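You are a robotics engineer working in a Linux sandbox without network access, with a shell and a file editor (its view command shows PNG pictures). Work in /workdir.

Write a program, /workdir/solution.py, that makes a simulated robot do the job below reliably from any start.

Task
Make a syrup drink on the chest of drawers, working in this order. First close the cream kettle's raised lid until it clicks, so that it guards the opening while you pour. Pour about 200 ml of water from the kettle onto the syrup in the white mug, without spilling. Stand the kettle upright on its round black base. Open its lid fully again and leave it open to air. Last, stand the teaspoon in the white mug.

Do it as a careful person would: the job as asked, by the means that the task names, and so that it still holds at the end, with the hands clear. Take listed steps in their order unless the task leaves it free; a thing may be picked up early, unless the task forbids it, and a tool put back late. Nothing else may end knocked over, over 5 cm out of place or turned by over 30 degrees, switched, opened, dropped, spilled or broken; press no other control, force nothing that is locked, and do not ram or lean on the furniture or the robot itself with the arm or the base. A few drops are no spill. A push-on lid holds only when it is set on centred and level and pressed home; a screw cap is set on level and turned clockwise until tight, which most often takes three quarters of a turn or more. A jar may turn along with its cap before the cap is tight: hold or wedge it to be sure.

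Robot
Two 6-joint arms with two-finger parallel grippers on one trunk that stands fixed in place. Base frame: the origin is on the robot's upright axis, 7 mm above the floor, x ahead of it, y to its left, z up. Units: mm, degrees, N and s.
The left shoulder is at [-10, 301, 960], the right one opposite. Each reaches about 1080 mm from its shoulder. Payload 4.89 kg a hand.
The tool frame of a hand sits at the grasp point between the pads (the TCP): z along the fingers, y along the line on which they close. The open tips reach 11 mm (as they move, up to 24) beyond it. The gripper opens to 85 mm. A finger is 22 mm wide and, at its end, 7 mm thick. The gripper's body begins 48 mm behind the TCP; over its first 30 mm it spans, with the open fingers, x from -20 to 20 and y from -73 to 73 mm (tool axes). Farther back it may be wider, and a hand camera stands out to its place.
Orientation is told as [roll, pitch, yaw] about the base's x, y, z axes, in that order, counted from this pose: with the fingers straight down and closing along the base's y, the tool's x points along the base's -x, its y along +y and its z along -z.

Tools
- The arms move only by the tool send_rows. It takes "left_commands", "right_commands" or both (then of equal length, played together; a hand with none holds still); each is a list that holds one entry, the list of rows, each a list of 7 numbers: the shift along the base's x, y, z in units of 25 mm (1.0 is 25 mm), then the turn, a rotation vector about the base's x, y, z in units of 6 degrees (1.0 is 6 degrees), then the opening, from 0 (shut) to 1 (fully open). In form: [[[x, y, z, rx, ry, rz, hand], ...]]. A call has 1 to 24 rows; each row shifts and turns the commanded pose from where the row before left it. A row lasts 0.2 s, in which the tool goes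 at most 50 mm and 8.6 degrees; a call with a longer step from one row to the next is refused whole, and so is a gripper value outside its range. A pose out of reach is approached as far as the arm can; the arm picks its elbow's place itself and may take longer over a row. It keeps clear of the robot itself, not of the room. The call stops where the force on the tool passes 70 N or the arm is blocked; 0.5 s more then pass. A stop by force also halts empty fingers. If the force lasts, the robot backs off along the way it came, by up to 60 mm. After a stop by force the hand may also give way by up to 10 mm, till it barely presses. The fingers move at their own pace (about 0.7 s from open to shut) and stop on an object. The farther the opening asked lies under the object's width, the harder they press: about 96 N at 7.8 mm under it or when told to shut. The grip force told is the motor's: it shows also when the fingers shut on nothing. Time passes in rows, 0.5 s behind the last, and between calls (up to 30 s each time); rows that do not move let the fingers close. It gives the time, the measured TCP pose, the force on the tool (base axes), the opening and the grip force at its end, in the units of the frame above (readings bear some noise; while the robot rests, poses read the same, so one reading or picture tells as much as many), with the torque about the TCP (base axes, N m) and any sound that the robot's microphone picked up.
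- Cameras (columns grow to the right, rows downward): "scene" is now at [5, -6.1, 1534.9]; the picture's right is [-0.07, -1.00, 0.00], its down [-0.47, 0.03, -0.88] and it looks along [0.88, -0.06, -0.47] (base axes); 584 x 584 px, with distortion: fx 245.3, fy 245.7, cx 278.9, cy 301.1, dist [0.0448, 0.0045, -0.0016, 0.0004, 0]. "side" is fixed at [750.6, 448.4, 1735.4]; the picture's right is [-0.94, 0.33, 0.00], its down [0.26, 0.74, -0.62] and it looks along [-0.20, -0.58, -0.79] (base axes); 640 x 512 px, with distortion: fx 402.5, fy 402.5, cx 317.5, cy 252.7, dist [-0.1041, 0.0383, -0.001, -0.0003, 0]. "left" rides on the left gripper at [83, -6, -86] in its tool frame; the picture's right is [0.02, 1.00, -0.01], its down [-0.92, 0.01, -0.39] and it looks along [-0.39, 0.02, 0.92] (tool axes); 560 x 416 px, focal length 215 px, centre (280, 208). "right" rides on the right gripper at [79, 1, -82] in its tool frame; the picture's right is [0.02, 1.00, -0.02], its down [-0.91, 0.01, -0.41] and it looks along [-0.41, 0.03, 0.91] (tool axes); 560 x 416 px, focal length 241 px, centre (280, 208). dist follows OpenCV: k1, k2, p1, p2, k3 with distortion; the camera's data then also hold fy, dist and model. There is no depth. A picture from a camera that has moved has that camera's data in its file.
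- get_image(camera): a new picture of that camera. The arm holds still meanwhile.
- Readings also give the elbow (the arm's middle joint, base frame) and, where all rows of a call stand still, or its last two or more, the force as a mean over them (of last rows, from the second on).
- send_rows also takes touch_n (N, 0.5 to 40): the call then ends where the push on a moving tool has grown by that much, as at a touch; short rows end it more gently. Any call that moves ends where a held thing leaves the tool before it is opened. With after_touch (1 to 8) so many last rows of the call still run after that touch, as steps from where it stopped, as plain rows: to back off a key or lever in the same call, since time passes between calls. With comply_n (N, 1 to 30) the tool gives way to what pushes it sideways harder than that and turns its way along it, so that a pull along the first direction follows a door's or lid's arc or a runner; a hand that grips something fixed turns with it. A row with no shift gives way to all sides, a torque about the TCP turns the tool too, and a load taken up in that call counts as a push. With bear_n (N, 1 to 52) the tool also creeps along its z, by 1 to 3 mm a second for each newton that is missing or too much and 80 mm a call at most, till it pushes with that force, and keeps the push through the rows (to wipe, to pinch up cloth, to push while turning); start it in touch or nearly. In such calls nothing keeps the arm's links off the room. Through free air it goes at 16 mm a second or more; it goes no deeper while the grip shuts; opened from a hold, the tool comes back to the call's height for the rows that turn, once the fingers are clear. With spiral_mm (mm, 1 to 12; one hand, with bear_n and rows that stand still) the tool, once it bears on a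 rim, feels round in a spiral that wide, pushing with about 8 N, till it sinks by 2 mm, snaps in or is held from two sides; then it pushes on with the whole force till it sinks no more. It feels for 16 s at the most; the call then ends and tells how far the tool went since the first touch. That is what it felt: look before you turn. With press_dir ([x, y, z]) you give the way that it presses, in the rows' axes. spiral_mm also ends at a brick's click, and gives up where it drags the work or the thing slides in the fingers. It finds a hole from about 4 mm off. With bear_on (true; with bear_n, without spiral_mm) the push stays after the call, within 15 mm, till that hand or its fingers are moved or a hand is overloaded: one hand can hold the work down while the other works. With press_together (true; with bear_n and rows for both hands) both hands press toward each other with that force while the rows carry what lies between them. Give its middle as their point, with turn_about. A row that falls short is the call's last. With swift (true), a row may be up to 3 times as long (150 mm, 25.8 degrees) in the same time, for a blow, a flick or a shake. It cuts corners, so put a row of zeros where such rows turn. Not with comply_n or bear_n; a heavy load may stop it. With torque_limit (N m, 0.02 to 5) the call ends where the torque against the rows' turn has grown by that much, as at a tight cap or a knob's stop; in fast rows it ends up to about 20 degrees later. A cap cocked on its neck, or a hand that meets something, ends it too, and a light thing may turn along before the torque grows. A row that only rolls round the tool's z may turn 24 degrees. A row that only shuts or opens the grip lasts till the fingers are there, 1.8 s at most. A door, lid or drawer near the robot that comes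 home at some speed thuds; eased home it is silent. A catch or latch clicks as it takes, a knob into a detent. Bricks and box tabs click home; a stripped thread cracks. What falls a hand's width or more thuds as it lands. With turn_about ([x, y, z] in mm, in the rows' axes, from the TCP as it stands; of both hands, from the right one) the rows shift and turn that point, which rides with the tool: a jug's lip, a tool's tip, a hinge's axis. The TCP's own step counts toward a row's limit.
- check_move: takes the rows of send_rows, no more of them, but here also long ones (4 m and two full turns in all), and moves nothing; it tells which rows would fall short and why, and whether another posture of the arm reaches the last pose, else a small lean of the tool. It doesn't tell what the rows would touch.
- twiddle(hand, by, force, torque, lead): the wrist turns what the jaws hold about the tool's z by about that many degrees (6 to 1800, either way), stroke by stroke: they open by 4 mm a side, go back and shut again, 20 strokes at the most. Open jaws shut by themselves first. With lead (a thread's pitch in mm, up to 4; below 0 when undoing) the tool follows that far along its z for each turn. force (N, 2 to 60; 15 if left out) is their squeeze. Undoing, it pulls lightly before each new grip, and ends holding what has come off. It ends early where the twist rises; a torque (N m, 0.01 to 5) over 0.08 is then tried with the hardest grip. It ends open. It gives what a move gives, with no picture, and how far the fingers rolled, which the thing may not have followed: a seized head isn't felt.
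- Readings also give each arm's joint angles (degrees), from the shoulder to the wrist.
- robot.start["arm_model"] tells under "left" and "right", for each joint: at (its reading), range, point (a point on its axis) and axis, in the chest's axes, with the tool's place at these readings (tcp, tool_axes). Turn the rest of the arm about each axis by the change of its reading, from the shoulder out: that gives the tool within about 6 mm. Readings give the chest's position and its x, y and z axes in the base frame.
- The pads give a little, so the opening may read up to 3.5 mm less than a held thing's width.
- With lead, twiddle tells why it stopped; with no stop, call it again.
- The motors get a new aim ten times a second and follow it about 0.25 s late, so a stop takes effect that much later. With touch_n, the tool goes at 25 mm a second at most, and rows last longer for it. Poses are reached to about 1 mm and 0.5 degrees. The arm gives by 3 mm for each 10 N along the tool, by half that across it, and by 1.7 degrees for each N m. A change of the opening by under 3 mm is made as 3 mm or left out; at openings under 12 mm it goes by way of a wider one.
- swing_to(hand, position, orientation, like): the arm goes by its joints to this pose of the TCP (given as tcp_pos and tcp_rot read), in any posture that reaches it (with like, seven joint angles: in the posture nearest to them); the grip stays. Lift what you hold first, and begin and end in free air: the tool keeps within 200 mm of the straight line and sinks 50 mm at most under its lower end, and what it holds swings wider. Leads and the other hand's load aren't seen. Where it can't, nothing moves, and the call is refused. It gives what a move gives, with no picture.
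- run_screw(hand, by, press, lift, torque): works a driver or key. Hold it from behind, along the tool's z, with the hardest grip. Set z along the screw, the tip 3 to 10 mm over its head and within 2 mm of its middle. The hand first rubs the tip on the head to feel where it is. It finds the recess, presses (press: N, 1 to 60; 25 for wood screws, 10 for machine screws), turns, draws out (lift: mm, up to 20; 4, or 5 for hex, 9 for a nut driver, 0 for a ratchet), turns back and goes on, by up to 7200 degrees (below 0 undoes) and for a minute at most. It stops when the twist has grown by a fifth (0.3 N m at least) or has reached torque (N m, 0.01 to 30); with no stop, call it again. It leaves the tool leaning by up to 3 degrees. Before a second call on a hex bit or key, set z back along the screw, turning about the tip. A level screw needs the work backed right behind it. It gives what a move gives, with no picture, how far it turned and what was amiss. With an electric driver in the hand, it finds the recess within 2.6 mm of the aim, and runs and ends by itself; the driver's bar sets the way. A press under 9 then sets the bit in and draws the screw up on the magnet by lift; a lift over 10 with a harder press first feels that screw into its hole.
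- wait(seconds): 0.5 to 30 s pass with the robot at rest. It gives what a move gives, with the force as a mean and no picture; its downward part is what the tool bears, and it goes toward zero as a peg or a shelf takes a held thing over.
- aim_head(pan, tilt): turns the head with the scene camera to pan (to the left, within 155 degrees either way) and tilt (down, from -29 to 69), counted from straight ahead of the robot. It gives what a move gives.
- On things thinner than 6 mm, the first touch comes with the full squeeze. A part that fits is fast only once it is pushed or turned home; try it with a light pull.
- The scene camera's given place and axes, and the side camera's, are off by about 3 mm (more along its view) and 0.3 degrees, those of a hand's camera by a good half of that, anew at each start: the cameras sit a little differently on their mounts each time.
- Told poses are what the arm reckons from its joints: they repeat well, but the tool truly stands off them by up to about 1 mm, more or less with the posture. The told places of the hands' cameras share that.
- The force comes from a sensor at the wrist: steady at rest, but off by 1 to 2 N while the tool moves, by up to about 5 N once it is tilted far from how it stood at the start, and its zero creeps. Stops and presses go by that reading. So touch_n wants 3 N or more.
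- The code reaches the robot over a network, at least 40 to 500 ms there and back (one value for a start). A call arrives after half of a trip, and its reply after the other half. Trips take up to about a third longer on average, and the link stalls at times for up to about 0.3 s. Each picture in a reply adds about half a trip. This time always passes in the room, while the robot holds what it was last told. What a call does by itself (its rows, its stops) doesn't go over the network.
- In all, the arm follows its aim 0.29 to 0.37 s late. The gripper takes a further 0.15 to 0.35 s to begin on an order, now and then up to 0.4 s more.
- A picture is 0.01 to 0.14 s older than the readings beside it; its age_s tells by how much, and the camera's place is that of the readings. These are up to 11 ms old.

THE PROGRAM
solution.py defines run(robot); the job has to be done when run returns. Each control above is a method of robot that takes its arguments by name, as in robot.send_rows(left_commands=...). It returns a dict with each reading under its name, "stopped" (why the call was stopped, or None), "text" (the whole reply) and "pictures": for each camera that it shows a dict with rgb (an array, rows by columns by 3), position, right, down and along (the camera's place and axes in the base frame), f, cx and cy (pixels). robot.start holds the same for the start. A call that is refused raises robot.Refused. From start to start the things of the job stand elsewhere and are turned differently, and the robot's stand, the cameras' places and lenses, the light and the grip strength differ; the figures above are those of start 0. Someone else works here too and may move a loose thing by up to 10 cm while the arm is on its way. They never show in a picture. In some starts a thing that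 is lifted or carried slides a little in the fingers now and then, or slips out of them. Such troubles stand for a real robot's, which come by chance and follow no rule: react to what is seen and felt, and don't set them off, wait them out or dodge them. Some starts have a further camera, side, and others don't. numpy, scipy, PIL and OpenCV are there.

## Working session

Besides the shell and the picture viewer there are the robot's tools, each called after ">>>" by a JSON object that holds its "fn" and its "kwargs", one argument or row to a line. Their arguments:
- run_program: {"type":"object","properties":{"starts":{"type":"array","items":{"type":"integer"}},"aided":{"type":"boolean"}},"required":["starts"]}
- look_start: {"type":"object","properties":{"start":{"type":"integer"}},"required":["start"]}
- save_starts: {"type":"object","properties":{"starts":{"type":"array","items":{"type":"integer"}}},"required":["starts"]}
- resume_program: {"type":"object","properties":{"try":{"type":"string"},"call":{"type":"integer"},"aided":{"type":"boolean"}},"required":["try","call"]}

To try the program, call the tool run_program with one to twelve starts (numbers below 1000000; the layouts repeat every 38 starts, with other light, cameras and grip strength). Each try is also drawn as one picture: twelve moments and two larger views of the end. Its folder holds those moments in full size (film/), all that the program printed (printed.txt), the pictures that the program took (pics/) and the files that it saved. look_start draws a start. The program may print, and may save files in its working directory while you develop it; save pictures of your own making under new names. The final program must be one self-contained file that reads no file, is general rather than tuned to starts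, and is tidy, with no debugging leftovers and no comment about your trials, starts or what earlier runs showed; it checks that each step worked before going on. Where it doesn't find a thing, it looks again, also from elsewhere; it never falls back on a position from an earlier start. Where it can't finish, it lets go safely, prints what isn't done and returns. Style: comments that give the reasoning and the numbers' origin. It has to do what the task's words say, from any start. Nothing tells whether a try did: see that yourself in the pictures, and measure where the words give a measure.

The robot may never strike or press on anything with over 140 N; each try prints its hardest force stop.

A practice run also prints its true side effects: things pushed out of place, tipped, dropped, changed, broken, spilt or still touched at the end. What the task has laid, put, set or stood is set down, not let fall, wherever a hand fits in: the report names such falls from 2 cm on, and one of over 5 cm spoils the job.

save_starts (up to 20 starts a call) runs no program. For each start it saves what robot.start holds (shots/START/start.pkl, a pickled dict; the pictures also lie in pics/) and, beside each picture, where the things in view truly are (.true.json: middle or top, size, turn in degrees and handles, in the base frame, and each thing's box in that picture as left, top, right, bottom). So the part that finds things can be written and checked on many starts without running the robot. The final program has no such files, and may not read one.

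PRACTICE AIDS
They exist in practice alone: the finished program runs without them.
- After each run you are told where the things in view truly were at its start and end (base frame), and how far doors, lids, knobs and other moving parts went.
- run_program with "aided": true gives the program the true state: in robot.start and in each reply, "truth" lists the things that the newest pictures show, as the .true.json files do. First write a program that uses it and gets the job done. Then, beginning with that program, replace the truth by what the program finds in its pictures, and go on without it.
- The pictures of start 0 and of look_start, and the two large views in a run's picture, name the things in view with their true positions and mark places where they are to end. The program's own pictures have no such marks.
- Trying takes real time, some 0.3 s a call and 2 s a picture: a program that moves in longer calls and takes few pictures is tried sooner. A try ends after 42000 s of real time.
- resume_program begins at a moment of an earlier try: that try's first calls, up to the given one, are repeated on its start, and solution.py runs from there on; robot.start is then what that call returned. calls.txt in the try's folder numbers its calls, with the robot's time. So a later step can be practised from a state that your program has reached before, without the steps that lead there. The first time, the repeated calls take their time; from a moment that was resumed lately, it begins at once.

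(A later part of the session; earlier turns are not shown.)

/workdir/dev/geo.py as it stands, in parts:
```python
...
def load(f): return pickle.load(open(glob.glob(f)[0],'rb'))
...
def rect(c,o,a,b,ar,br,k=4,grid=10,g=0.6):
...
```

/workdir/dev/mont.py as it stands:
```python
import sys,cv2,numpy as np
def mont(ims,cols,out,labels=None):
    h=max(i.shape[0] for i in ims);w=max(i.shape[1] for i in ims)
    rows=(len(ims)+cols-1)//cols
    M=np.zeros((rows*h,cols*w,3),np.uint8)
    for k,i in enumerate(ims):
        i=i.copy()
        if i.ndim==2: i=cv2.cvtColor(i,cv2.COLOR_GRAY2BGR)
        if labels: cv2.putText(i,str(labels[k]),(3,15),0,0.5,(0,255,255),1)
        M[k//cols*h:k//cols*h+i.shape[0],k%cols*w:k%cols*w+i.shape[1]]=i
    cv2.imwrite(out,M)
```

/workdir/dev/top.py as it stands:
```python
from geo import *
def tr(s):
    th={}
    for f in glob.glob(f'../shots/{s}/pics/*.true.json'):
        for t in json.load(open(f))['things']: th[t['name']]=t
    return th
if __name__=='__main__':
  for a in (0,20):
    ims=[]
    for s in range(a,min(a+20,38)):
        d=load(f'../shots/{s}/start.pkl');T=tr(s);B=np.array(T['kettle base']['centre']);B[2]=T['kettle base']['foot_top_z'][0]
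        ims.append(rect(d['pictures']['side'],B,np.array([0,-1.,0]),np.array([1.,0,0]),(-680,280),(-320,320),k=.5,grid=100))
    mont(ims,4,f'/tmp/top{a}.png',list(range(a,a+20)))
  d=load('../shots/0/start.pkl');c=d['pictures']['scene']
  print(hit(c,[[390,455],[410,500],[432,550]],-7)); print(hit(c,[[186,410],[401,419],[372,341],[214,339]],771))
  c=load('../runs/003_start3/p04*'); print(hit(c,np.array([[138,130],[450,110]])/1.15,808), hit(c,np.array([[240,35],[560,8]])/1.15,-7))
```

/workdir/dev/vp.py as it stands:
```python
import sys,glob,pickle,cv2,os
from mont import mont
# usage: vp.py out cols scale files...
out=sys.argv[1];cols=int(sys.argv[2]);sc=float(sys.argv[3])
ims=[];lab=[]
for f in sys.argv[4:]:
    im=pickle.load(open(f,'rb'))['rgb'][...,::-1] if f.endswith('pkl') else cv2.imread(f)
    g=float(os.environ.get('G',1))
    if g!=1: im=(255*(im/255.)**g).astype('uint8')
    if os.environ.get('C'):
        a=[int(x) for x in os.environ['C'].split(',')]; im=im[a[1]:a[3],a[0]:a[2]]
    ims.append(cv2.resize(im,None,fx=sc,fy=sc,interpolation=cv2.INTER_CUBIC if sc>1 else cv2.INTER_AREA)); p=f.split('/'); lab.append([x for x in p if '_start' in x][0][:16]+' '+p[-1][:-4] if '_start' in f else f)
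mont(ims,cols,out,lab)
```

```bash
cd /workdir; for R in $(ls -d runs/* | tail -3); do echo $R; cut -c1-190 $R/log.txt; done
```

```text
runs/007_start0
down 19.4 [752.7, -286.4, 1022.0] F [-3.3, -2.4, -2.9] [-0.1, -0.38, -0.18] 21.9 FL [-0.1, 0.2, 0.1] [] 3.3 [[757.0, -329.0, 882.0], 0, -97.0]
2.5 20.5 [752.8, -285.1, 1021.2] F [-3.1, -2.7, -0.5] [0.34, -0.32, 0.01] 21.9 FL [-0.1, 0.1, 0.1] [] 2.6 [[757.0, -329.0, 882.0], 0, -97.0]
1.0 21.7 [752.9, -283.6, 1021.0] F [-2.5, -2.1, 3.2] [0.66, -0.31, 0.08] 21.9 FL [-0.2, 0.2, 0.1] [] 2.1 [[757.0, -328.0, 883.0], 1, -97.0]
-0.5 22.8 [753.2, -282.6, 1020.1] F [-2.7, -0.8, 3.6] [0.82, -0.43, -0.03] 21.9 FL [-0.2, -0.1, -0.1] [] 1.3 [[757.0, -328.0, 883.0], 1, -97.0]
-2.0 24.0 [753.4, -281.6, 1018.2] F [-2.3, -0.8, 4.2] [0.89, -0.51, -0.02] 21.9 FL [-0.1, 0.1, -0.1] ['heard: click'] -0.0 [[757.0, -328.0, 883.0], 1, -97.0]
rel 25.1 [753.3, -284.0, 1017.8] F [-3.6, -2.2, -1.0] [0.27, -0.53, 0.0] 21.9 FL [-0.1, 0.1, 0.2] [] -0.0 [[757.0, -329.0, 882.0], 0, -97.0]
off 28.7 [704.6, -277.6, 1049.8] F [-1.7, 1.0, -1.5] [-0.04, -0.33, -0.05] 49.5 FL [-0.1, 0.1, 0.1] [] -0.0 [[756.0, -329.0, 882.0], 0, -97.0]
STOP stopped in row 8 (left hand): the force on the tool changed by as much
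touch 36.5 [747.6, -227.0, 994.8] F [1.8, -0.1, 2.5] [0.14, 0.16, -0.19] 0.0 FL [1.8, -0.1, 2.5] [] -0.0 [[756.0, -329.0, 882.0], 0, -97.0]
[ 747.41 -227.2   993.17]
hold 38.5 [747.5, -226.9, 994.7] F [2.6, -0.5, 10.5] [0.02, 0.13, -0.21] 0.0 FL [2.6, -0.5, 10.5] [] -0.0 [[756.0, -329.0, 882.0], 0, -97.0]
grip 42.8 [752.9, -284.1, 1015.4] F [-3.3, 0.6, -1.0] [-0.13, -1.24, 0.0] 21.9 FL [2.3, -0.7, 9.9] [] 0.0 [[756.0, -329.0, 882.0], 0, -97.0]
1 44.8 [752.7, -284.0, 1015.2] F [-2.0, 0.8, -3.2] [-0.3, -0.11, 0.07] 21.9 FL [1.7, 0.9, 10.8] [] 0.0 [[756.0, -329.0, 882.0], 0, -97.0]
2 46.0 [752.9, -284.7, 1015.4] F [-0.4, 2.3, -10.3] [-0.6, -1.06, 0.1] 21.9 FL [1.0, -0.1, 11.0] [] 0.1 [[756.0, -329.0, 882.0], 0, -97.0]
3 47.1 [752.9, -285.5, 1015.5] F [-3.0, 4.0, -10.9] [-1.07, -0.14, -0.07] 21.9 FL [2.4, -2.3, 11.1] [] 0.2 [[756.0, -330.0, 882.0], 0, -97.0]
4 48.3 [752.6, -286.8, 1019.8] F [-0.9, 1.6, -2.8] [0.07, -0.57, 0.07] 21.9 FL [1.7, -0.6, 9.9] [] 3.7 [[757.0, -329.0, 882.0], 0, -97.0]
5 49.6 [752.5, -287.2, 1021.2] F [-2.4, 1.2, -1.7] [-0.05, -0.59, 0.05] 21.9 FL [1.5, 0.0, 10.0] [] 4.6 [[756.0, -329.0, 882.0], 0, -97.0]
6 50.8 [752.3, -287.5, 1022.1] F [-0.5, 2.3, -3.3] [0.29, 0.71, 0.02] 21.9 FL [1.6, -0.9, 10.1] [] 5.4 [[756.0, -329.0, 882.0], 0, -97.0]
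7 51.9 [752.4, -288.7, 1023.6] F [-3.6, 2.1, -6.1] [0.31, -0.62, 0.05] 21.9 FL [1.2, 0.1, 10.7] [] 6.7 [[756.0, -329.0, 882.0], 0, -97.0]
up 55.3 [740.3, -379.7, 1057.0] F [-4.7, 1.4, -6.3] [0.09, -0.24, -0.02] 21.9 FL [2.9, -2.3, 10.7] [] 81.0 [[756.0, -330.0, 882.0], 0, -97.0]
let 57.0 [740.9, -380.4, 1057.7] F [-2.8, 0.0, -1.2] [0.16, -0.2, -0.11] 44.7 FL [2.8, -1.8, 10.6] [] 81.9 [[756.0, -329.0, 882.0], 0, -97.0]
off 58.6 [701.7, -400.7, 1061.2] F [-2.1, 0.0, -0.8] [0.13, -0.14, -0.08] 44.7 FL [2.3, -1.4, 10.2] [] 81.9 [[756.0, -329.0, 882.0], 0, -97.0]
loff 60.5 [702.1, -400.6, 1061.1] F [-2.0, 0.5, -0.9] [0.13, -0.15, -0.13] 44.7 FL [1.2, 0.5, 1.2] [] 81.9 [[756.0, -329.0, 882.0], 0, -97.0]
runs/007_start1
down 20.8 [792.2, -89.1, 1082.1] F [-4.4, -1.0, -6.1] [0.13, -0.27, -0.13] 24.0 FL [0.0, -0.7, 0.5] [] 5.4 [[804.0, -130.0, 937.0], 0, -87.0]
2.5 22.1 [792.5, -87.4, 1080.6] F [-4.1, -1.2, -4.9] [0.04, -0.24, -0.17] 24.0 FL [-0.2, -0.7, 0.7] [] 3.9 [[804.0, -130.0, 937.0], 0, -87.0]
1.0 23.3 [792.2, -86.6, 1078.7] F [-3.8, -1.4, -3.8] [0.15, -0.25, -0.12] 24.0 FL [-0.2, -0.5, 0.4] [] 2.5 [[804.0, -130.0, 937.0], 0, -87.0]
-0.5 24.6 [791.7, -85.8, 1077.1] F [-3.8, -0.5, -3.4] [0.32, -0.26, -0.14] 24.0 FL [-0.1, -0.7, 0.6] [] 1.3 [[804.0, -130.0, 937.0], 0, -87.0]
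-2.0 25.9 [791.8, -85.1, 1075.3] F [-3.1, -0.9, -1.6] [0.4, -0.27, -0.1] 24.0 FL [-0.3, -0.6, 0.4] ['heard: click'] -0.0 [[804.0, -130.0, 937.0], 0, -87.0]
rel 27.2 [791.8, -86.1, 1075.9] F [-4.8, -0.9, -6.8] [-0.2, -0.37, -0.14] 24.0 FL [0.0, -0.3, 0.6] [] 0.7 [[804.0, -130.0, 936.0], 0, -87.0]
off 30.7 [743.6, -88.0, 1109.3] F [-2.4, 2.0, -0.5] [-0.24, -0.28, -0.21] 49.9 FL [0.1, -0.4, 0.7] [] -0.0 [[804.0, -130.0, 936.0], 0, -87.0]
STOP stopped in row 8 (left hand): the force on the tool changed by as much
touch 38.8 [775.7, -27.4, 1053.7] F [-1.1, 2.7, 1.4] [0.07, -0.02, 0.09] 0.0 FL [-1.1, 2.7, 1.4] [] -0.0 [[804.0, -130.0, 936.0], 0, -87.0]
[ 776.86  -28.69 1051.79]
hold 40.8 [775.9, -27.6, 1053.6] F [0.3, 2.4, 10.5] [-0.04, -0.09, 0.11] 0.0 FL [0.3, 2.4, 10.5] [] -0.0 [[804.0, -130.0, 936.0], 0, -87.0]
grip 45.4 [792.0, -85.9, 1075.2] F [-3.8, -2.6, 0.4] [-0.23, -0.28, -0.25] 24.0 FL [0.5, 1.7, 10.3] [] 0.0 [[804.0, -130.0, 936.0], 0, -87.0]
1 47.7 [792.0, -86.2, 1075.9] F [-2.3, -0.7, -2.4] [-0.46, -0.33, -0.11] 24.0 FL [-1.0, 3.2, 10.6] [] 0.6 [[804.0, -130.0, 936.0], 0, -87.0]
2 49.0 [791.9, -87.6, 1078.3] F [-2.1, -1.3, -1.2] [-0.14, -0.26, -0.15] 24.0 FL [-0.7, 3.0, 10.8] [] 2.4 [[804.0, -130.0, 936.0], 0, -87.0]
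3 50.2 [791.9, -87.7, 1079.2] F [-1.6, -1.4, -1.4] [-0.33, -0.37, -0.05] 24.0 FL [-0.8, 3.1, 10.7] [] 3.2 [[804.0, -130.0, 936.0], 0, -87.0]
4 51.5 [792.2, -88.5, 1080.2] F [-1.6, -0.6, -1.3] [-0.29, -0.37, -0.14] 24.0 FL [-1.0, 2.9, 10.8] [] 4.0 [[804.0, -130.0, 936.0], 0, -87.0]
5 52.8 [792.1, -89.2, 1081.3] F [-2.2, -1.2, -0.9] [-0.29, -0.33, -0.24] 24.0 FL [-0.8, 2.5, 11.0] [] 5.0 [[804.0, -130.0, 936.0], 0, -87.0]
6 54.1 [792.1, -89.7, 1082.5] F [-1.9, -0.4, -0.6] [-0.41, -0.31, -0.26] 24.0 FL [-1.0, 2.9, 10.6] [] 5.8 [[804.0, -130.0, 936.0], 0, -87.0]
7 55.3 [791.9, -90.9, 1084.0] F [-1.0, -1.0, -1.2] [-0.39, -0.27, -0.19] 24.0 FL [-1.0, 3.0, 10.6] [] 7.0 [[804.0, -130.0, 936.0], 0, -87.0]
up 58.8 [797.8, -185.5, 1119.2] F [-4.1, -1.3, -0.2] [-0.39, 0.51, -0.76] 24.0 FL [-2.0, 3.8, 10.9] [] 81.2 [[805.0, -130.0, 936.0], 0, -87.0]
let 61.5 [797.5, -185.2, 1119.4] F [-3.4, 2.0, -0.6] [-0.03, -0.12, -0.54] 44.9 FL [-1.3, 3.0, 10.4] [] 82.0 [[805.0, -130.0, 936.0], 0, -87.0]
off 63.3 [762.4, -212.9, 1123.0] F [-3.7, 1.9, 0.5] [-0.11, 0.02, -0.55] 44.9 FL [-0.8, 3.4, 10.4] [] 82.0 [[805.0, -130.0, 936.0], 0, -87.0]
loff 65.3 [762.6, -212.9, 1122.7] F [-3.4, 2.4, 0.4] [-0.14, 0.01, -0.6] 44.9 FL [-1.5, 0.2, 0.5] [] 81.9 [[805.0, -130.0, 936.0], 0, -87.0]
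runs/007_start37
down 17.0 [806.0, -94.3, 1080.7] F [1.8, 0.9, -0.5] [0.06, 0.15, 0.35] 23.2 FL [0.2, 0.1, 0.0] [] 3.5 [[818.0, -137.0, 936.0], 0, -86.0]
2.5 17.9 [806.4, -93.7, 1079.6] F [1.2, 0.6, 0.9] [0.26, -0.11, -0.01] 23.2 FL [0.1, -0.3, 0.1] [] 2.6 [[818.0, -137.0, 936.0], 0, -86.0]
1.0 18.8 [806.0, -93.2, 1079.0] F [0.6, -1.2, 2.8] [0.75, 0.02, -0.05] 23.2 FL [-0.1, -0.2, 0.2] [] 1.9 [[818.0, -137.0, 936.0], 0, -86.0]
-0.5 19.6 [806.2, -92.5, 1077.3] F [0.3, 0.4, 4.3] [0.64, 0.05, -0.04] 23.2 FL [0.2, -0.3, 0.1] [] 0.7 [[818.0, -137.0, 936.0], 0, -86.0]
-2.0 20.5 [806.1, -91.7, 1076.0] F [0.9, -1.6, 5.3] [0.77, 0.13, 0.01] 23.2 FL [0.0, -0.4, 0.2] ['heard: click'] -0.0 [[818.0, -137.0, 936.0], 0, -86.0]
rel 21.4 [806.0, -92.0, 1076.1] F [1.2, 2.7, 1.7] [-0.27, 0.07, -0.01] 23.2 FL [0.1, -0.1, 0.0] [] 0.0 [[818.0, -137.0, 936.0], 0, -86.0]
off 24.8 [756.2, -95.4, 1109.9] F [1.3, -0.3, 0.2] [-0.01, 0.15, 0.01] 50.0 FL [0.1, -0.3, 0.1] [] -0.0 [[818.0, -137.0, 936.0], 0, -86.0]
STOP stopped in row 8 (left hand): the force on the tool changed by as much
touch 31.1 [789.4, -35.2, 1054.0] F [-1.5, -0.1, -1.5] [-0.21, -0.22, 0.15] 0.0 FL [-1.5, -0.1, -1.5] [] -0.0 [[818.0, -137.0, 936.0], 0, -86.0]
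[ 789.06  -35.65 1051.88]
hold 32.8 [789.3, -35.2, 1053.9] F [0.0, -0.5, 7.5] [-0.32, -0.29, 0.15] 0.0 FL [0.0, -0.5, 7.5] [] -0.0 [[818.0, -137.0, 936.0], 0, -86.0]
grip 36.7 [805.1, -91.8, 1075.4] F [0.8, 2.4, 0.4] [-0.01, 0.17, 0.01] 23.2 FL [-0.1, -0.9, 7.7] [] 0.0 [[818.0, -137.0, 936.0], 0, -86.0]
1 37.8 [805.1, -91.9, 1075.5] F [-1.7, 4.0, -1.8] [-0.51, 0.01, -0.05] 23.2 FL [0.2, -1.1, 7.6] [] 0.1 [[818.0, -137.0, 936.0], 0, -86.0]
2 38.7 [805.1, -92.0, 1075.6] F [-2.0, 4.1, -2.6] [-0.79, 0.1, -0.06] 23.2 FL [-0.3, -1.1, 7.5] [] 0.2 [[818.0, -137.0, 936.0], 0, -86.0]
3 39.6 [805.1, -94.2, 1079.1] F [-2.1, 1.6, 0.6] [0.02, -0.17, -0.02] 23.2 FL [0.7, -1.5, 7.2] [] 2.8 [[818.0, -137.0, 936.0], 0, -86.0]
4 40.5 [805.1, -94.9, 1080.2] F [-2.6, 2.0, 0.5] [-0.04, -0.02, 0.01] 23.2 FL [0.3, -1.3, 7.4] [] 3.8 [[818.0, -137.0, 936.0], 0, -86.0]
5 41.4 [805.1, -95.5, 1081.7] F [-0.2, 2.5, -0.4] [0.0, 0.29, -0.16] 23.2 FL [0.2, -1.2, 7.5] [] 4.9 [[818.0, -137.0, 936.0], 0, -86.0]
6 42.3 [805.2, -96.4, 1083.3] F [-3.0, 2.4, 0.0] [0.04, -0.1, -0.07] 23.2 FL [0.6, -1.5, 7.5] [] 6.2 [[818.0, -137.0, 936.0], 0, -86.0]
7 43.2 [805.4, -97.1, 1084.6] F [-2.6, 2.1, -1.0] [0.06, -0.02, 0.0] 23.2 FL [0.5, -1.0, 7.4] [] 6.9 [[818.0, -137.0, 936.0], 0, -86.0]
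up 46.3 [812.8, -193.5, 1119.4] F [0.5, 2.2, 0.6] [-0.18, 0.4, 0.01] 23.2 FL [-0.3, -1.4, 7.6] [] 81.8 [[819.0, -137.0, 936.0], 0, -86.0]
let 47.6 [812.5, -193.5, 1119.6] F [0.5, 1.8, 1.0] [-0.16, 0.08, -0.16] 44.8 FL [0.1, -1.8, 7.5] [] 81.8 [[819.0, -137.0, 936.0], 0, -86.0]
off 48.9 [778.3, -220.5, 1123.4] F [1.2, 1.8, 0.7] [-0.13, 0.07, -0.11] 44.8 FL [0.0, -0.2, 7.7] [] 81.8 [[819.0, -137.0, 936.0], 0, -86.0]
loff 50.5 [778.7, -220.1, 1123.1] F [0.9, 1.9, 0.4] [-0.11, 0.03, -0.15] 44.8 FL [-1.4, -0.2, -2.7] [] 81.8 [[819.0, -137.0, 936.0], 0, -86.0]
```

```bash
cd /workdir; G=0.8 python3 dev/vp.py /tmp/a.png 4 0.85 runs/007_start{0,1,37}/p{00,01,03,09}*.pkl; cd dev; python3 -c "
from geo import *
from top import tr
ims=[]
for s in (0,1,37):
    t=tr(s)['teaspoon'];y=np.radians(t['yaw']); d=np.array([np.cos(y),np.sin(y),0]); S=np.array(t['centre']); S[2]=t['foot_top_z'][0]; sc=t['size'][0]/140
    for n in ('09','10'):
        c=load(f'../runs/007_start{s}/p{n}*'); ims.append(rect(c,S+[0,0,7],d*sc,np.cross(Z,d)*sc,(-80,80),(-25,25),k=5))
mont(ims,2,'/tmp/b.png')
"
```

```text
(no output)
```

View /tmp/a.png

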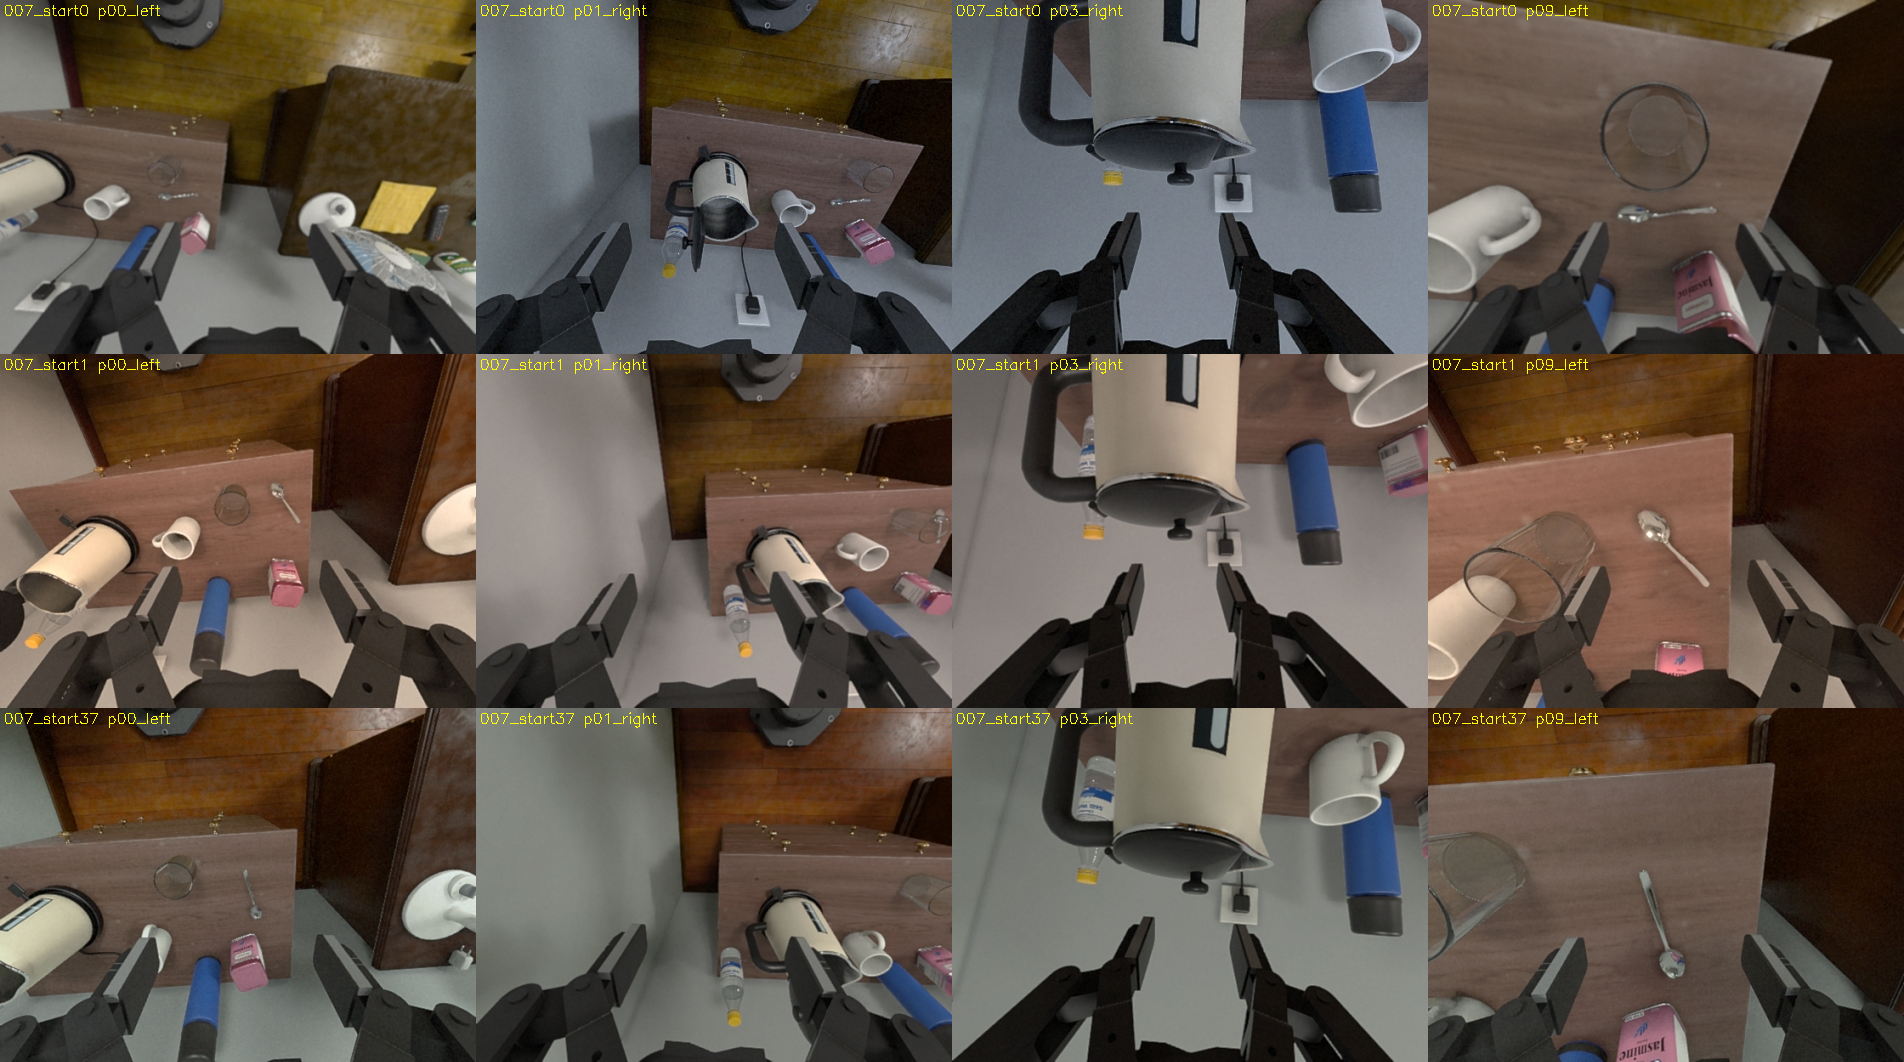

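View /tmp/b.png

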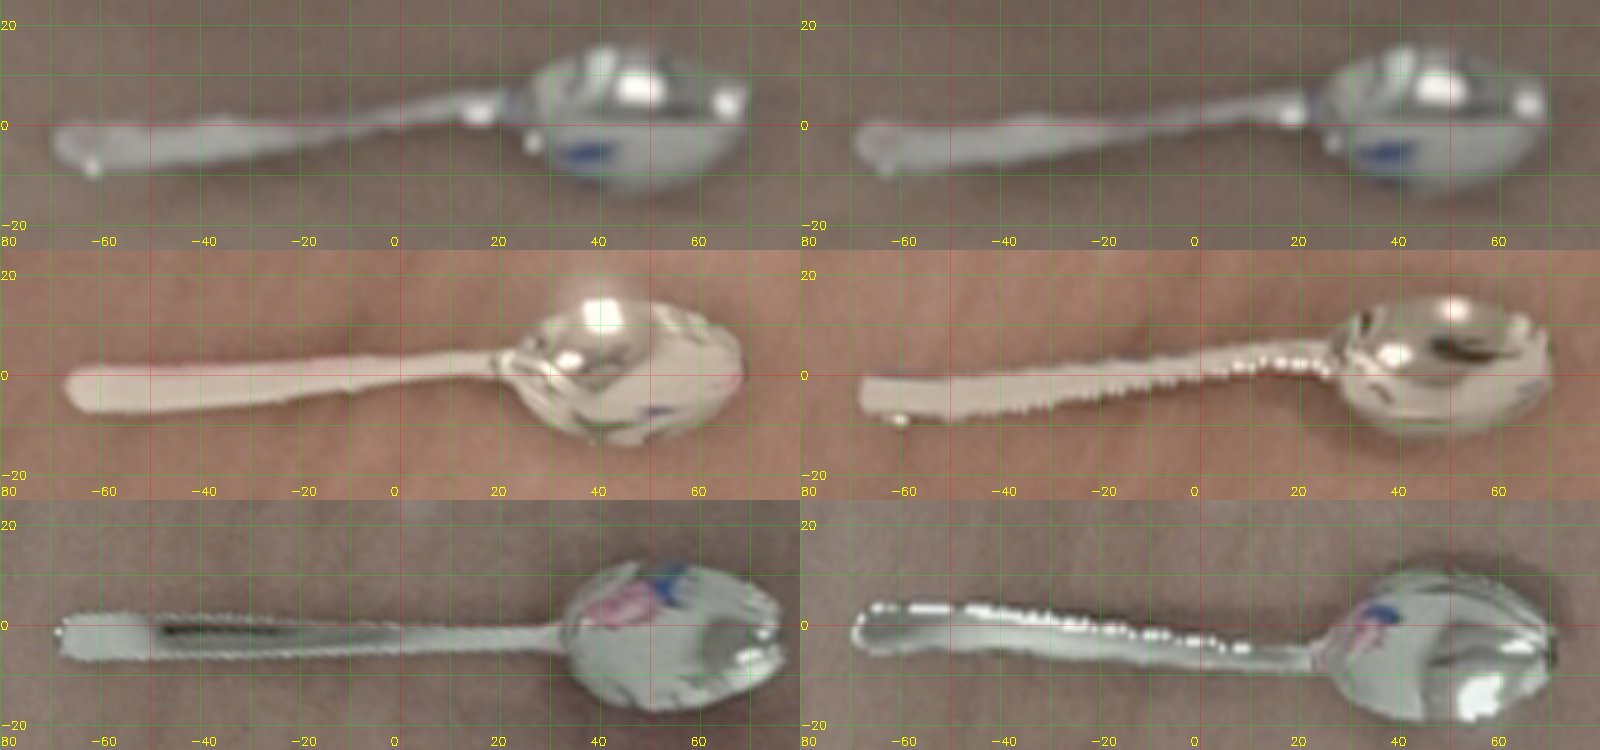

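```bash
cd /workdir; mkdir -p src; cat > src/a_geom.py <<'E'
import itertools

import cv2
import numpy as np
from scipy import ndimage
from scipy.spatial.transform import Rotation

# ---------------------------------------------------------------------------
# Geometry. Lengths are in mm and angles in degrees; a pose is a 4 x 4 matrix.
# ---------------------------------------------------------------------------

X, Y, Z = np.eye(3)


class Unfinished(Exception):
    """A step cannot be done or did not work."""


def unit(v):
    v = np.asarray(v, float)
    return v / (np.linalg.norm(v, axis=-1, keepdims=True) + 1e-12)


def heading(angle):
    """Level unit vector(s) at this angle from the x axis."""
    a = np.radians(angle)
    return np.stack([np.cos(a), np.sin(a), np.zeros_like(a)], -1)


def bearing(v):
    return float(np.degrees(np.arctan2(v[1], v[0])))


def shift(v):
    pose = np.eye(4)
    pose[:3, 3] = v
    return pose


def turn(rotvec, about=(0, 0, 0)):
    """Turn by a rotation vector about a point."""
    pose = np.eye(4)
    pose[:3, :3] = Rotation.from_rotvec(rotvec, degrees=True).as_matrix()
    pose[:3, 3] = about - pose[:3, :3] @ about
    return pose


def apply(pose, points):
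    return np.asarray(points, float) @ pose[:3, :3].T + pose[:3, 3]


def difference(a, b):
    """Shift and rotation vector that lead from pose a to pose b."""
    rotvec = Rotation.from_matrix(b[:3, :3] @ a[:3, :3].T).as_rotvec(degrees=True)
    return b[:3, 3] - a[:3, 3], rotvec


def between(a, b, share):
    move, rotvec = difference(a, b)
    return shift(move * share) @ turn(rotvec * share, a[:3, 3]) @ a


def tool_pose(place, yaw=0, dip=90, point=(0, 0, 0)):
    """Tool pose that puts `point` (tool axes) at `place`. The fingers point
    towards `yaw`, `dip` under the level; the camera is below or behind them."""
    down = np.diag([-1.0, 1, -1, 1])
    return shift(place) @ turn(Z * yaw) @ turn(Y * (dip - 90)) @ down @ shift(-np.asarray(point, float))


def backed(pose, distance):
    """The tool pose drawn back along its fingers."""
    return pose @ shift(-Z * distance)


E
cat > src/b_arm.py <<'E'
# ---------------------------------------------------------------------------
# The arms. Link lengths and ranges are those of robot.start["arm_model"]; only
# the starting posture (elbow up, wrist not flipped) is used.
# ---------------------------------------------------------------------------

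HANDS = ("left", "right")
SIDE = {"left": -1, "right": 1}
OTHER = {"left": "right", "right": "left"}
UPPER_ARM, FOREARM, WRIST_OFFSET, WRIST_LINK, TOOL_LENGTH = 425.0, 392.2, 134.0, 100.0, 242.0
FULL_OPENING = 85.0
# Narrower than the true ranges, to keep off the stops, the stretched elbow and
# the wrist's singular posture.
JOINT_RANGE = np.array([[-120, 120], [-60, 90], [14, 158], [-50, 266], [18, 162], [-172, 172]])


def shoulder(hand):
    return np.array([60.0, -420.0 * SIDE[hand], 960.0])


def joints_for(hand, pose):
    """Joint angles that reach a tool pose, or None if it is out of range."""
    side, along = SIDE[hand], pose[:3, 2]
    wrist = pose[:3, 3] - TOOL_LENGTH * along - shoulder(hand)
    radius = np.hypot(*wrist[:2])
    if radius < 1.5 * WRIST_OFFSET:
        return None
    azimuth = np.arctan2(wrist[1], wrist[0]) - side * np.arcsin(WRIST_OFFSET / radius)
    ahead = heading(np.degrees(azimuth))
    across = np.cross(Z, ahead)
    link = unit(np.cross(along, across))
    out, up = (wrist - WRIST_LINK * link) @ ahead, wrist[2] - WRIST_LINK * link[2]
    elbow = np.arccos(np.clip((out**2 + up**2 - UPPER_ARM**2 - FOREARM**2) / (2 * UPPER_ARM * FOREARM), -1, 1))
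    lift = np.arctan2(out, up) - np.arctan2(FOREARM * np.sin(elbow), UPPER_ARM + FOREARM * np.cos(elbow))
    roll = np.arctan2(np.cross(pose[:3, 0], link) @ along, -link @ pose[:3, 0])
    joints = np.degrees([side * azimuth, lift, elbow, lift + elbow + np.arctan2(link[2], link @ ahead),
                         np.arccos(np.clip(side * along @ across, -1, 1)), side * roll])
    return joints if np.all((joints > JOINT_RANGE[:, 0]) & (joints < JOINT_RANGE[:, 1])) else None


def arm_chain(hand, joints):
    """Tool pose and the arm's centre line, from the upper arm to the wrist."""
    side = SIDE[hand]
    _, lift, elbow, pitch, swing, roll = np.radians(joints)
    ahead = heading(side * joints[0])
    inward = side * np.cross(Z, ahead)
    knee = shoulder(hand) + UPPER_ARM * (np.sin(lift) * ahead + np.cos(lift) * Z)
    cuff = knee + FOREARM * (np.sin(lift + elbow) * ahead + np.cos(lift + elbow) * Z)
    pitch -= lift + elbow
    link = np.cos(pitch) * ahead + np.sin(pitch) * Z
    wrist = cuff + WRIST_OFFSET * inward + WRIST_LINK * link
    along = np.cos(swing) * inward + np.sin(swing) * (np.sin(pitch) * ahead - np.cos(pitch) * Z)
    first = -np.cos(roll) * link - side * np.sin(roll) * np.cross(along, link)
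    pose = shift(wrist + TOOL_LENGTH * along)
    pose[:3, :3] = np.c_[first, np.cross(along, first), along]
    return pose, [knee + WRIST_OFFSET * inward, knee, cuff, cuff + WRIST_OFFSET * inward, wrist]


def arm_balls(hand, joints, opening):
    """Balls (x, y, z, radius) that cover an arm. The gripper's outline is the
    one given for the robot; housings and camera are sized from pictures."""
    pose, chain = arm_chain(hand, joints)
    half = opening / 2
    knuckle = 64 + 0.22 * half
    corners = [(11, half + 8, z) for z in (23, 5, -13)] + [(14, half + 25, -22)]
    corners += [(20, y, z) for y in (knuckle / 3, knuckle) for z in (-48, -78)]
    tool = [(sx * x, sy * y, z, 0) for x, y, z in corners for sx in (-1, 1) for sy in (-1, 1)]
    tool += [(0, 0, z, 42) for z in (-110, -145, -180, -215, -258)]
    tool += [(86, 0, -96, 29), (55, 0, -112, 18)]  # the camera and its bracket
    tool = np.array(tool, float)
    tool[:, :3] = apply(pose, tool[:, :3])
    links = [np.c_[np.linspace(a, b, count), np.linspace(*radii, count)] for a, b, count, radii
             in zip(chain, chain[1:], (3, 10, 5, 4), ((65, 65), (55, 44), (48, 48), (48, 46)))]
    return np.vstack([tool] + links)


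def ball_gap(a, b):
    return (np.linalg.norm(a[:, None, :3] - b[None, :, :3], axis=2) - a[:, None, 3] - b[None, :, 3]).min()


class Arms:
    """Sends eased paths as rows and keeps track of the commanded poses."""

    ROW_TIME, MAX_ROWS = 0.2, 24

    def __init__(self, robot):
        self.robot = robot
        self.reply = robot.start
        self.pose = {hand: self.measured(hand) for hand in HANDS}
        self.opening = {hand: min(self.gap(hand), FULL_OPENING) for hand in HANDS}

    def measured(self, hand):
        roll, pitch, yaw = self.reply[hand + "_tcp_rot"]
        angles = turn(Z * yaw) @ turn(Y * pitch) @ turn(X * roll)
        return shift(self.reply[hand + "_tcp_pos"]) @ angles @ tool_pose((0, 0, 0))

    def joints(self, hand):
        return np.delete(self.reply[hand + "_joint angles"], 2)  # the third reading is no joint

    def balls(self, hand):
        return arm_balls(hand, self.joints(hand), self.gap(hand))

    def gap(self, hand):
        return self.reply[hand + "_finger_gap"]

    def force(self, hand):
        return np.array(self.reply.get(hand + "_mean force", self.reply[hand + "_force"]))

    def heard(self, sound):
        return sound in str(self.reply.get("heard", ""))

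    def wait(self, seconds):
        self.reply = self.robot.wait(seconds=seconds)

    def send(self, tracks, **options):
        """One call with a row for each pose of each hand. Tells why it stopped, if it did."""
        for hand, poses in tracks.items():
            rows = []
            for pose in poses:
                move, rotvec = difference(self.pose[hand], pose)
                rows.append(np.r_[move / 25, rotvec / 6, self.opening[hand] / FULL_OPENING].tolist())
                self.pose[hand] = pose
            options[hand + "_commands"] = [rows]
        self.reply = self.robot.send_rows(**options)
        if self.reply["stopped"]:
            for hand in tracks:
                self.pose[hand] = self.measured(hand)
        return self.reply["stopped"]

    def move(self, hand, poses, speed=160, spin=28, opening=None):
        """Follows the poses at a mean speed (mm/s) and spin (degrees/s). Each
        call starts and ends softly, so water stays calm and pictures sharp."""
        if opening is not None:
            self.opening[hand] = opening
        poses = [self.pose[hand]] + list(poses)
        legs = [difference(a, b) for a, b in zip(poses, poses[1:])]
        times = np.cumsum([0] + [max(np.linalg.norm(move) / speed, np.linalg.norm(rotvec) / spin, 1e-6)
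                                 for move, rotvec in legs])
        calls = int(np.ceil(times[-1] / (self.ROW_TIME * self.MAX_ROWS)))
        rows = int(np.ceil(times[-1] / (self.ROW_TIME * calls)))
        pace = np.minimum(np.minimum(np.arange(1, rows + 1), np.arange(rows, 0, -1)), 2.5)
        for call in range(calls):
            at = np.interp((call + np.cumsum(pace) / pace.sum()) * times[-1] / calls, times, range(len(poses)))
            leg = np.minimum(at.astype(int), len(legs) - 1)
            stopped = self.send({hand: [between(poses[i], poses[i + 1], a - i) for i, a in zip(leg, at)]})
            if stopped:
                return stopped
        return None

    def grip(self, hand, opening):
        """Sets the opening, waits for the fingers and gives the gap reached."""
        self.opening[hand] = opening
        self.send({hand: [self.pose[hand]] * 2})
        return self.gap(hand)

    def feel(self, hand, way, force, step=1.5):
        """Creeps along `way` and tells whether the push grew by `force`."""
        rows = int(np.clip(np.ceil(np.linalg.norm(way) / step), 1, self.MAX_ROWS))
        poses = [shift(way * (i + 1) / rows) @ self.pose[hand] for i in range(rows)]
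        return bool(self.send({hand: poses}, touch_n=force))


E
cat > dev/aid.py <<'E'
import pickle
np.set_printoptions(precision=1,suppress=True,linewidth=200)
def log(*a):
    with open('log.txt','a') as f: print(*a,file=f)
TRUTH={}
class Spy:
    """dev wrapper: logs calls, saves pictures with truth"""
    def __init__(s,r):
        s.r=r; s.start=r.start; s.Refused=r.Refused; s.n=0; s.last=r.start; s.note(r.start); s.tag=''
    def note(s,r):
        for t in r.get('truth') or []: TRUTH[t['name']]=t
    def __getattr__(s,name):
        def call(**k):
            r=getattr(s.r,name)(**k); s.n+=1; s.note(r)
            if name=='get_image':
                p=dict(r['pictures'][k['camera']]); p['truth']=dict(TRUTH); p['read']={a:v for a,v in s.last.items() if a not in('pictures','truth','text')}; p['cam']=k['camera']; p['t']=r.get('t')
                p['rgb']=cv2.imencode('.png',p['rgb'])[1]
                pickle.dump(p,open(f'p{s.n:03d}_{k["camera"]}_{s.tag}.pkl','wb'))
            else:
                s.last=r
                ex=[l[:90] for l in r['text'].split('\n') if not l.startswith(('t:','left_','right_','chest','head','left joints','right joints','stops so'))]
                for h in HANDS:
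                    if h+'_commands' in k or (name=='wait' and h=='right'):
                        log(f'  #{s.n}',r['t'],h[0],r[h+'_tcp_pos'],'F',r.get(h+'_mean force',r[h+'_force']),r[h+'_wrist_torque'],'g',r[h+'_finger_gap'],*ex)
            return r
        return call
def true_kettle(T):
    s=T['kettle']['size'][0]/219; y=T['kettle']['yaw']+180
    o=np.array(T['kettle']['centre'])+32*s*heading(y); o[2]=T['kettle']['foot_top_z'][0]
    return shift(o)@turn(Z*y),s
def true_mug(T):
    m=T['mug']; c=np.array(m['centre'])-(m['size'][0]-m['size'][1])/2*heading(m['yaw']); c[2]=m['foot_top_z'][1]; return c
E
cat > dev/e6.py <<'E'
def run(robot):
    robot=Spy(robot); A=Arms(robot); T=TRUTH
    rng=np.random.default_rng(int(robot.start['left_tcp_pos'][0]*10))
    def pic(c,tag): robot.tag=tag; robot.get_image(camera=c)
    K,s=true_kettle(T); table=T['kettle base']['foot_top_z'][0]; O=np.r_[K[:2,3],table]+rng.normal(0,6,3)
    A.move('left',[tool_pose((420,400,1260))]); A.move('right',[tool_pose((400,-350,1260))]); robot.aim_head(pan=0,tilt=42)
    for c in('scene','left','right'): pic(c,'park')
    A.move('left',[tool_pose(O+[-70,460,400])]); pic('left','A')
    A.move('left',[tool_pose(O+[-80,230,390],0,85)]); pic('left','B')
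    S=np.r_[T['teaspoon']['centre'][:2],table]
    A.move('left',[tool_pose(S+[0,0,300])]); pic('left','spoon')
    A.move('right',[tool_pose(O+[-80,0,400])]); pic('right','A')
    A.move('right',[tool_pose(O+[-150,-70,300],0,45)]); pic('right','B')
    yaw=bearing(K[:3,0])-90
    kn=K@turn(-Y*82,np.array([-62,0,199])*s)@tool_pose(np.array([12.5,0,223])*s,-90,35,(4,0,14))
    A.move('right',[backed(kn,60)],opening=50); pic('right','knob')
    A.move('right',[tool_pose(O+[-150,-100,260],0,35)])
    h=K@turn(Y*3.4,np.array([-122,0,132])*s)@tool_pose(np.array([-122,0,132])*s,-90,12,(0,0,3))
    A.move('right',[backed(h,80)],opening=55); pic('right','handle'); log(A.joints('right'))
    M=true_mug(T)
    A.move('left',[tool_pose(M+[-60,100,200],-20)]); pic('left','mug')
E
cat src/a_geom.py src/b_arm.py dev/aid.py dev/e6.py > solution.py; python3 -c "
from solution import *
import pickle
P=[]
for s in range(38):
    d=pickle.load(open(f'shots/{s}/start.pkl','rb'))
    class R: start=d
    A=Arms(R); P.append(np.r_[d['left_tcp_pos'],d['left_tcp_rot'],d['right_tcp_pos'],d['right_tcp_rot'],d['pictures']['scene']['position'],[d['pictures'][c]['f'] for c in ('scene','left','right')]])
    for h in HANDS:
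        assert abs(joints_for(h,A.pose[h])-A.joints(h)).max()<.4
        assert abs(arm_chain(h,A.joints(h))[0]-A.pose[h]).max()<1.2
print(np.min(P,0));print(np.max(P,0))
for h in HANDS:
    p=tool_pose((700,0,1000),30,40)@turn(Z*50); print(abs(arm_chain(h,joints_for(h,p))[0]-p).max())
"; df -h . | tail -1
```

```text
[ 359.5   26.6 1200.5   -0.1   -0.1   -0.1  255.6 -546.  1203.9   -0.2   -0.1   -0.1   -7.9  -20.1 1503.8  211.1  214.7  216. ]
[ 521.3  250.2 1309.9    0.1    0.1    0.3  543.6 -129.4 1357.9    0.3    0.2    0.2    7.4   18.5 1539.1  302.5  268.   269.2]
1.0186340659856796e-10
7.651124178664759e-11
/dev/vda        252G  1.8G   80G   3% /
```

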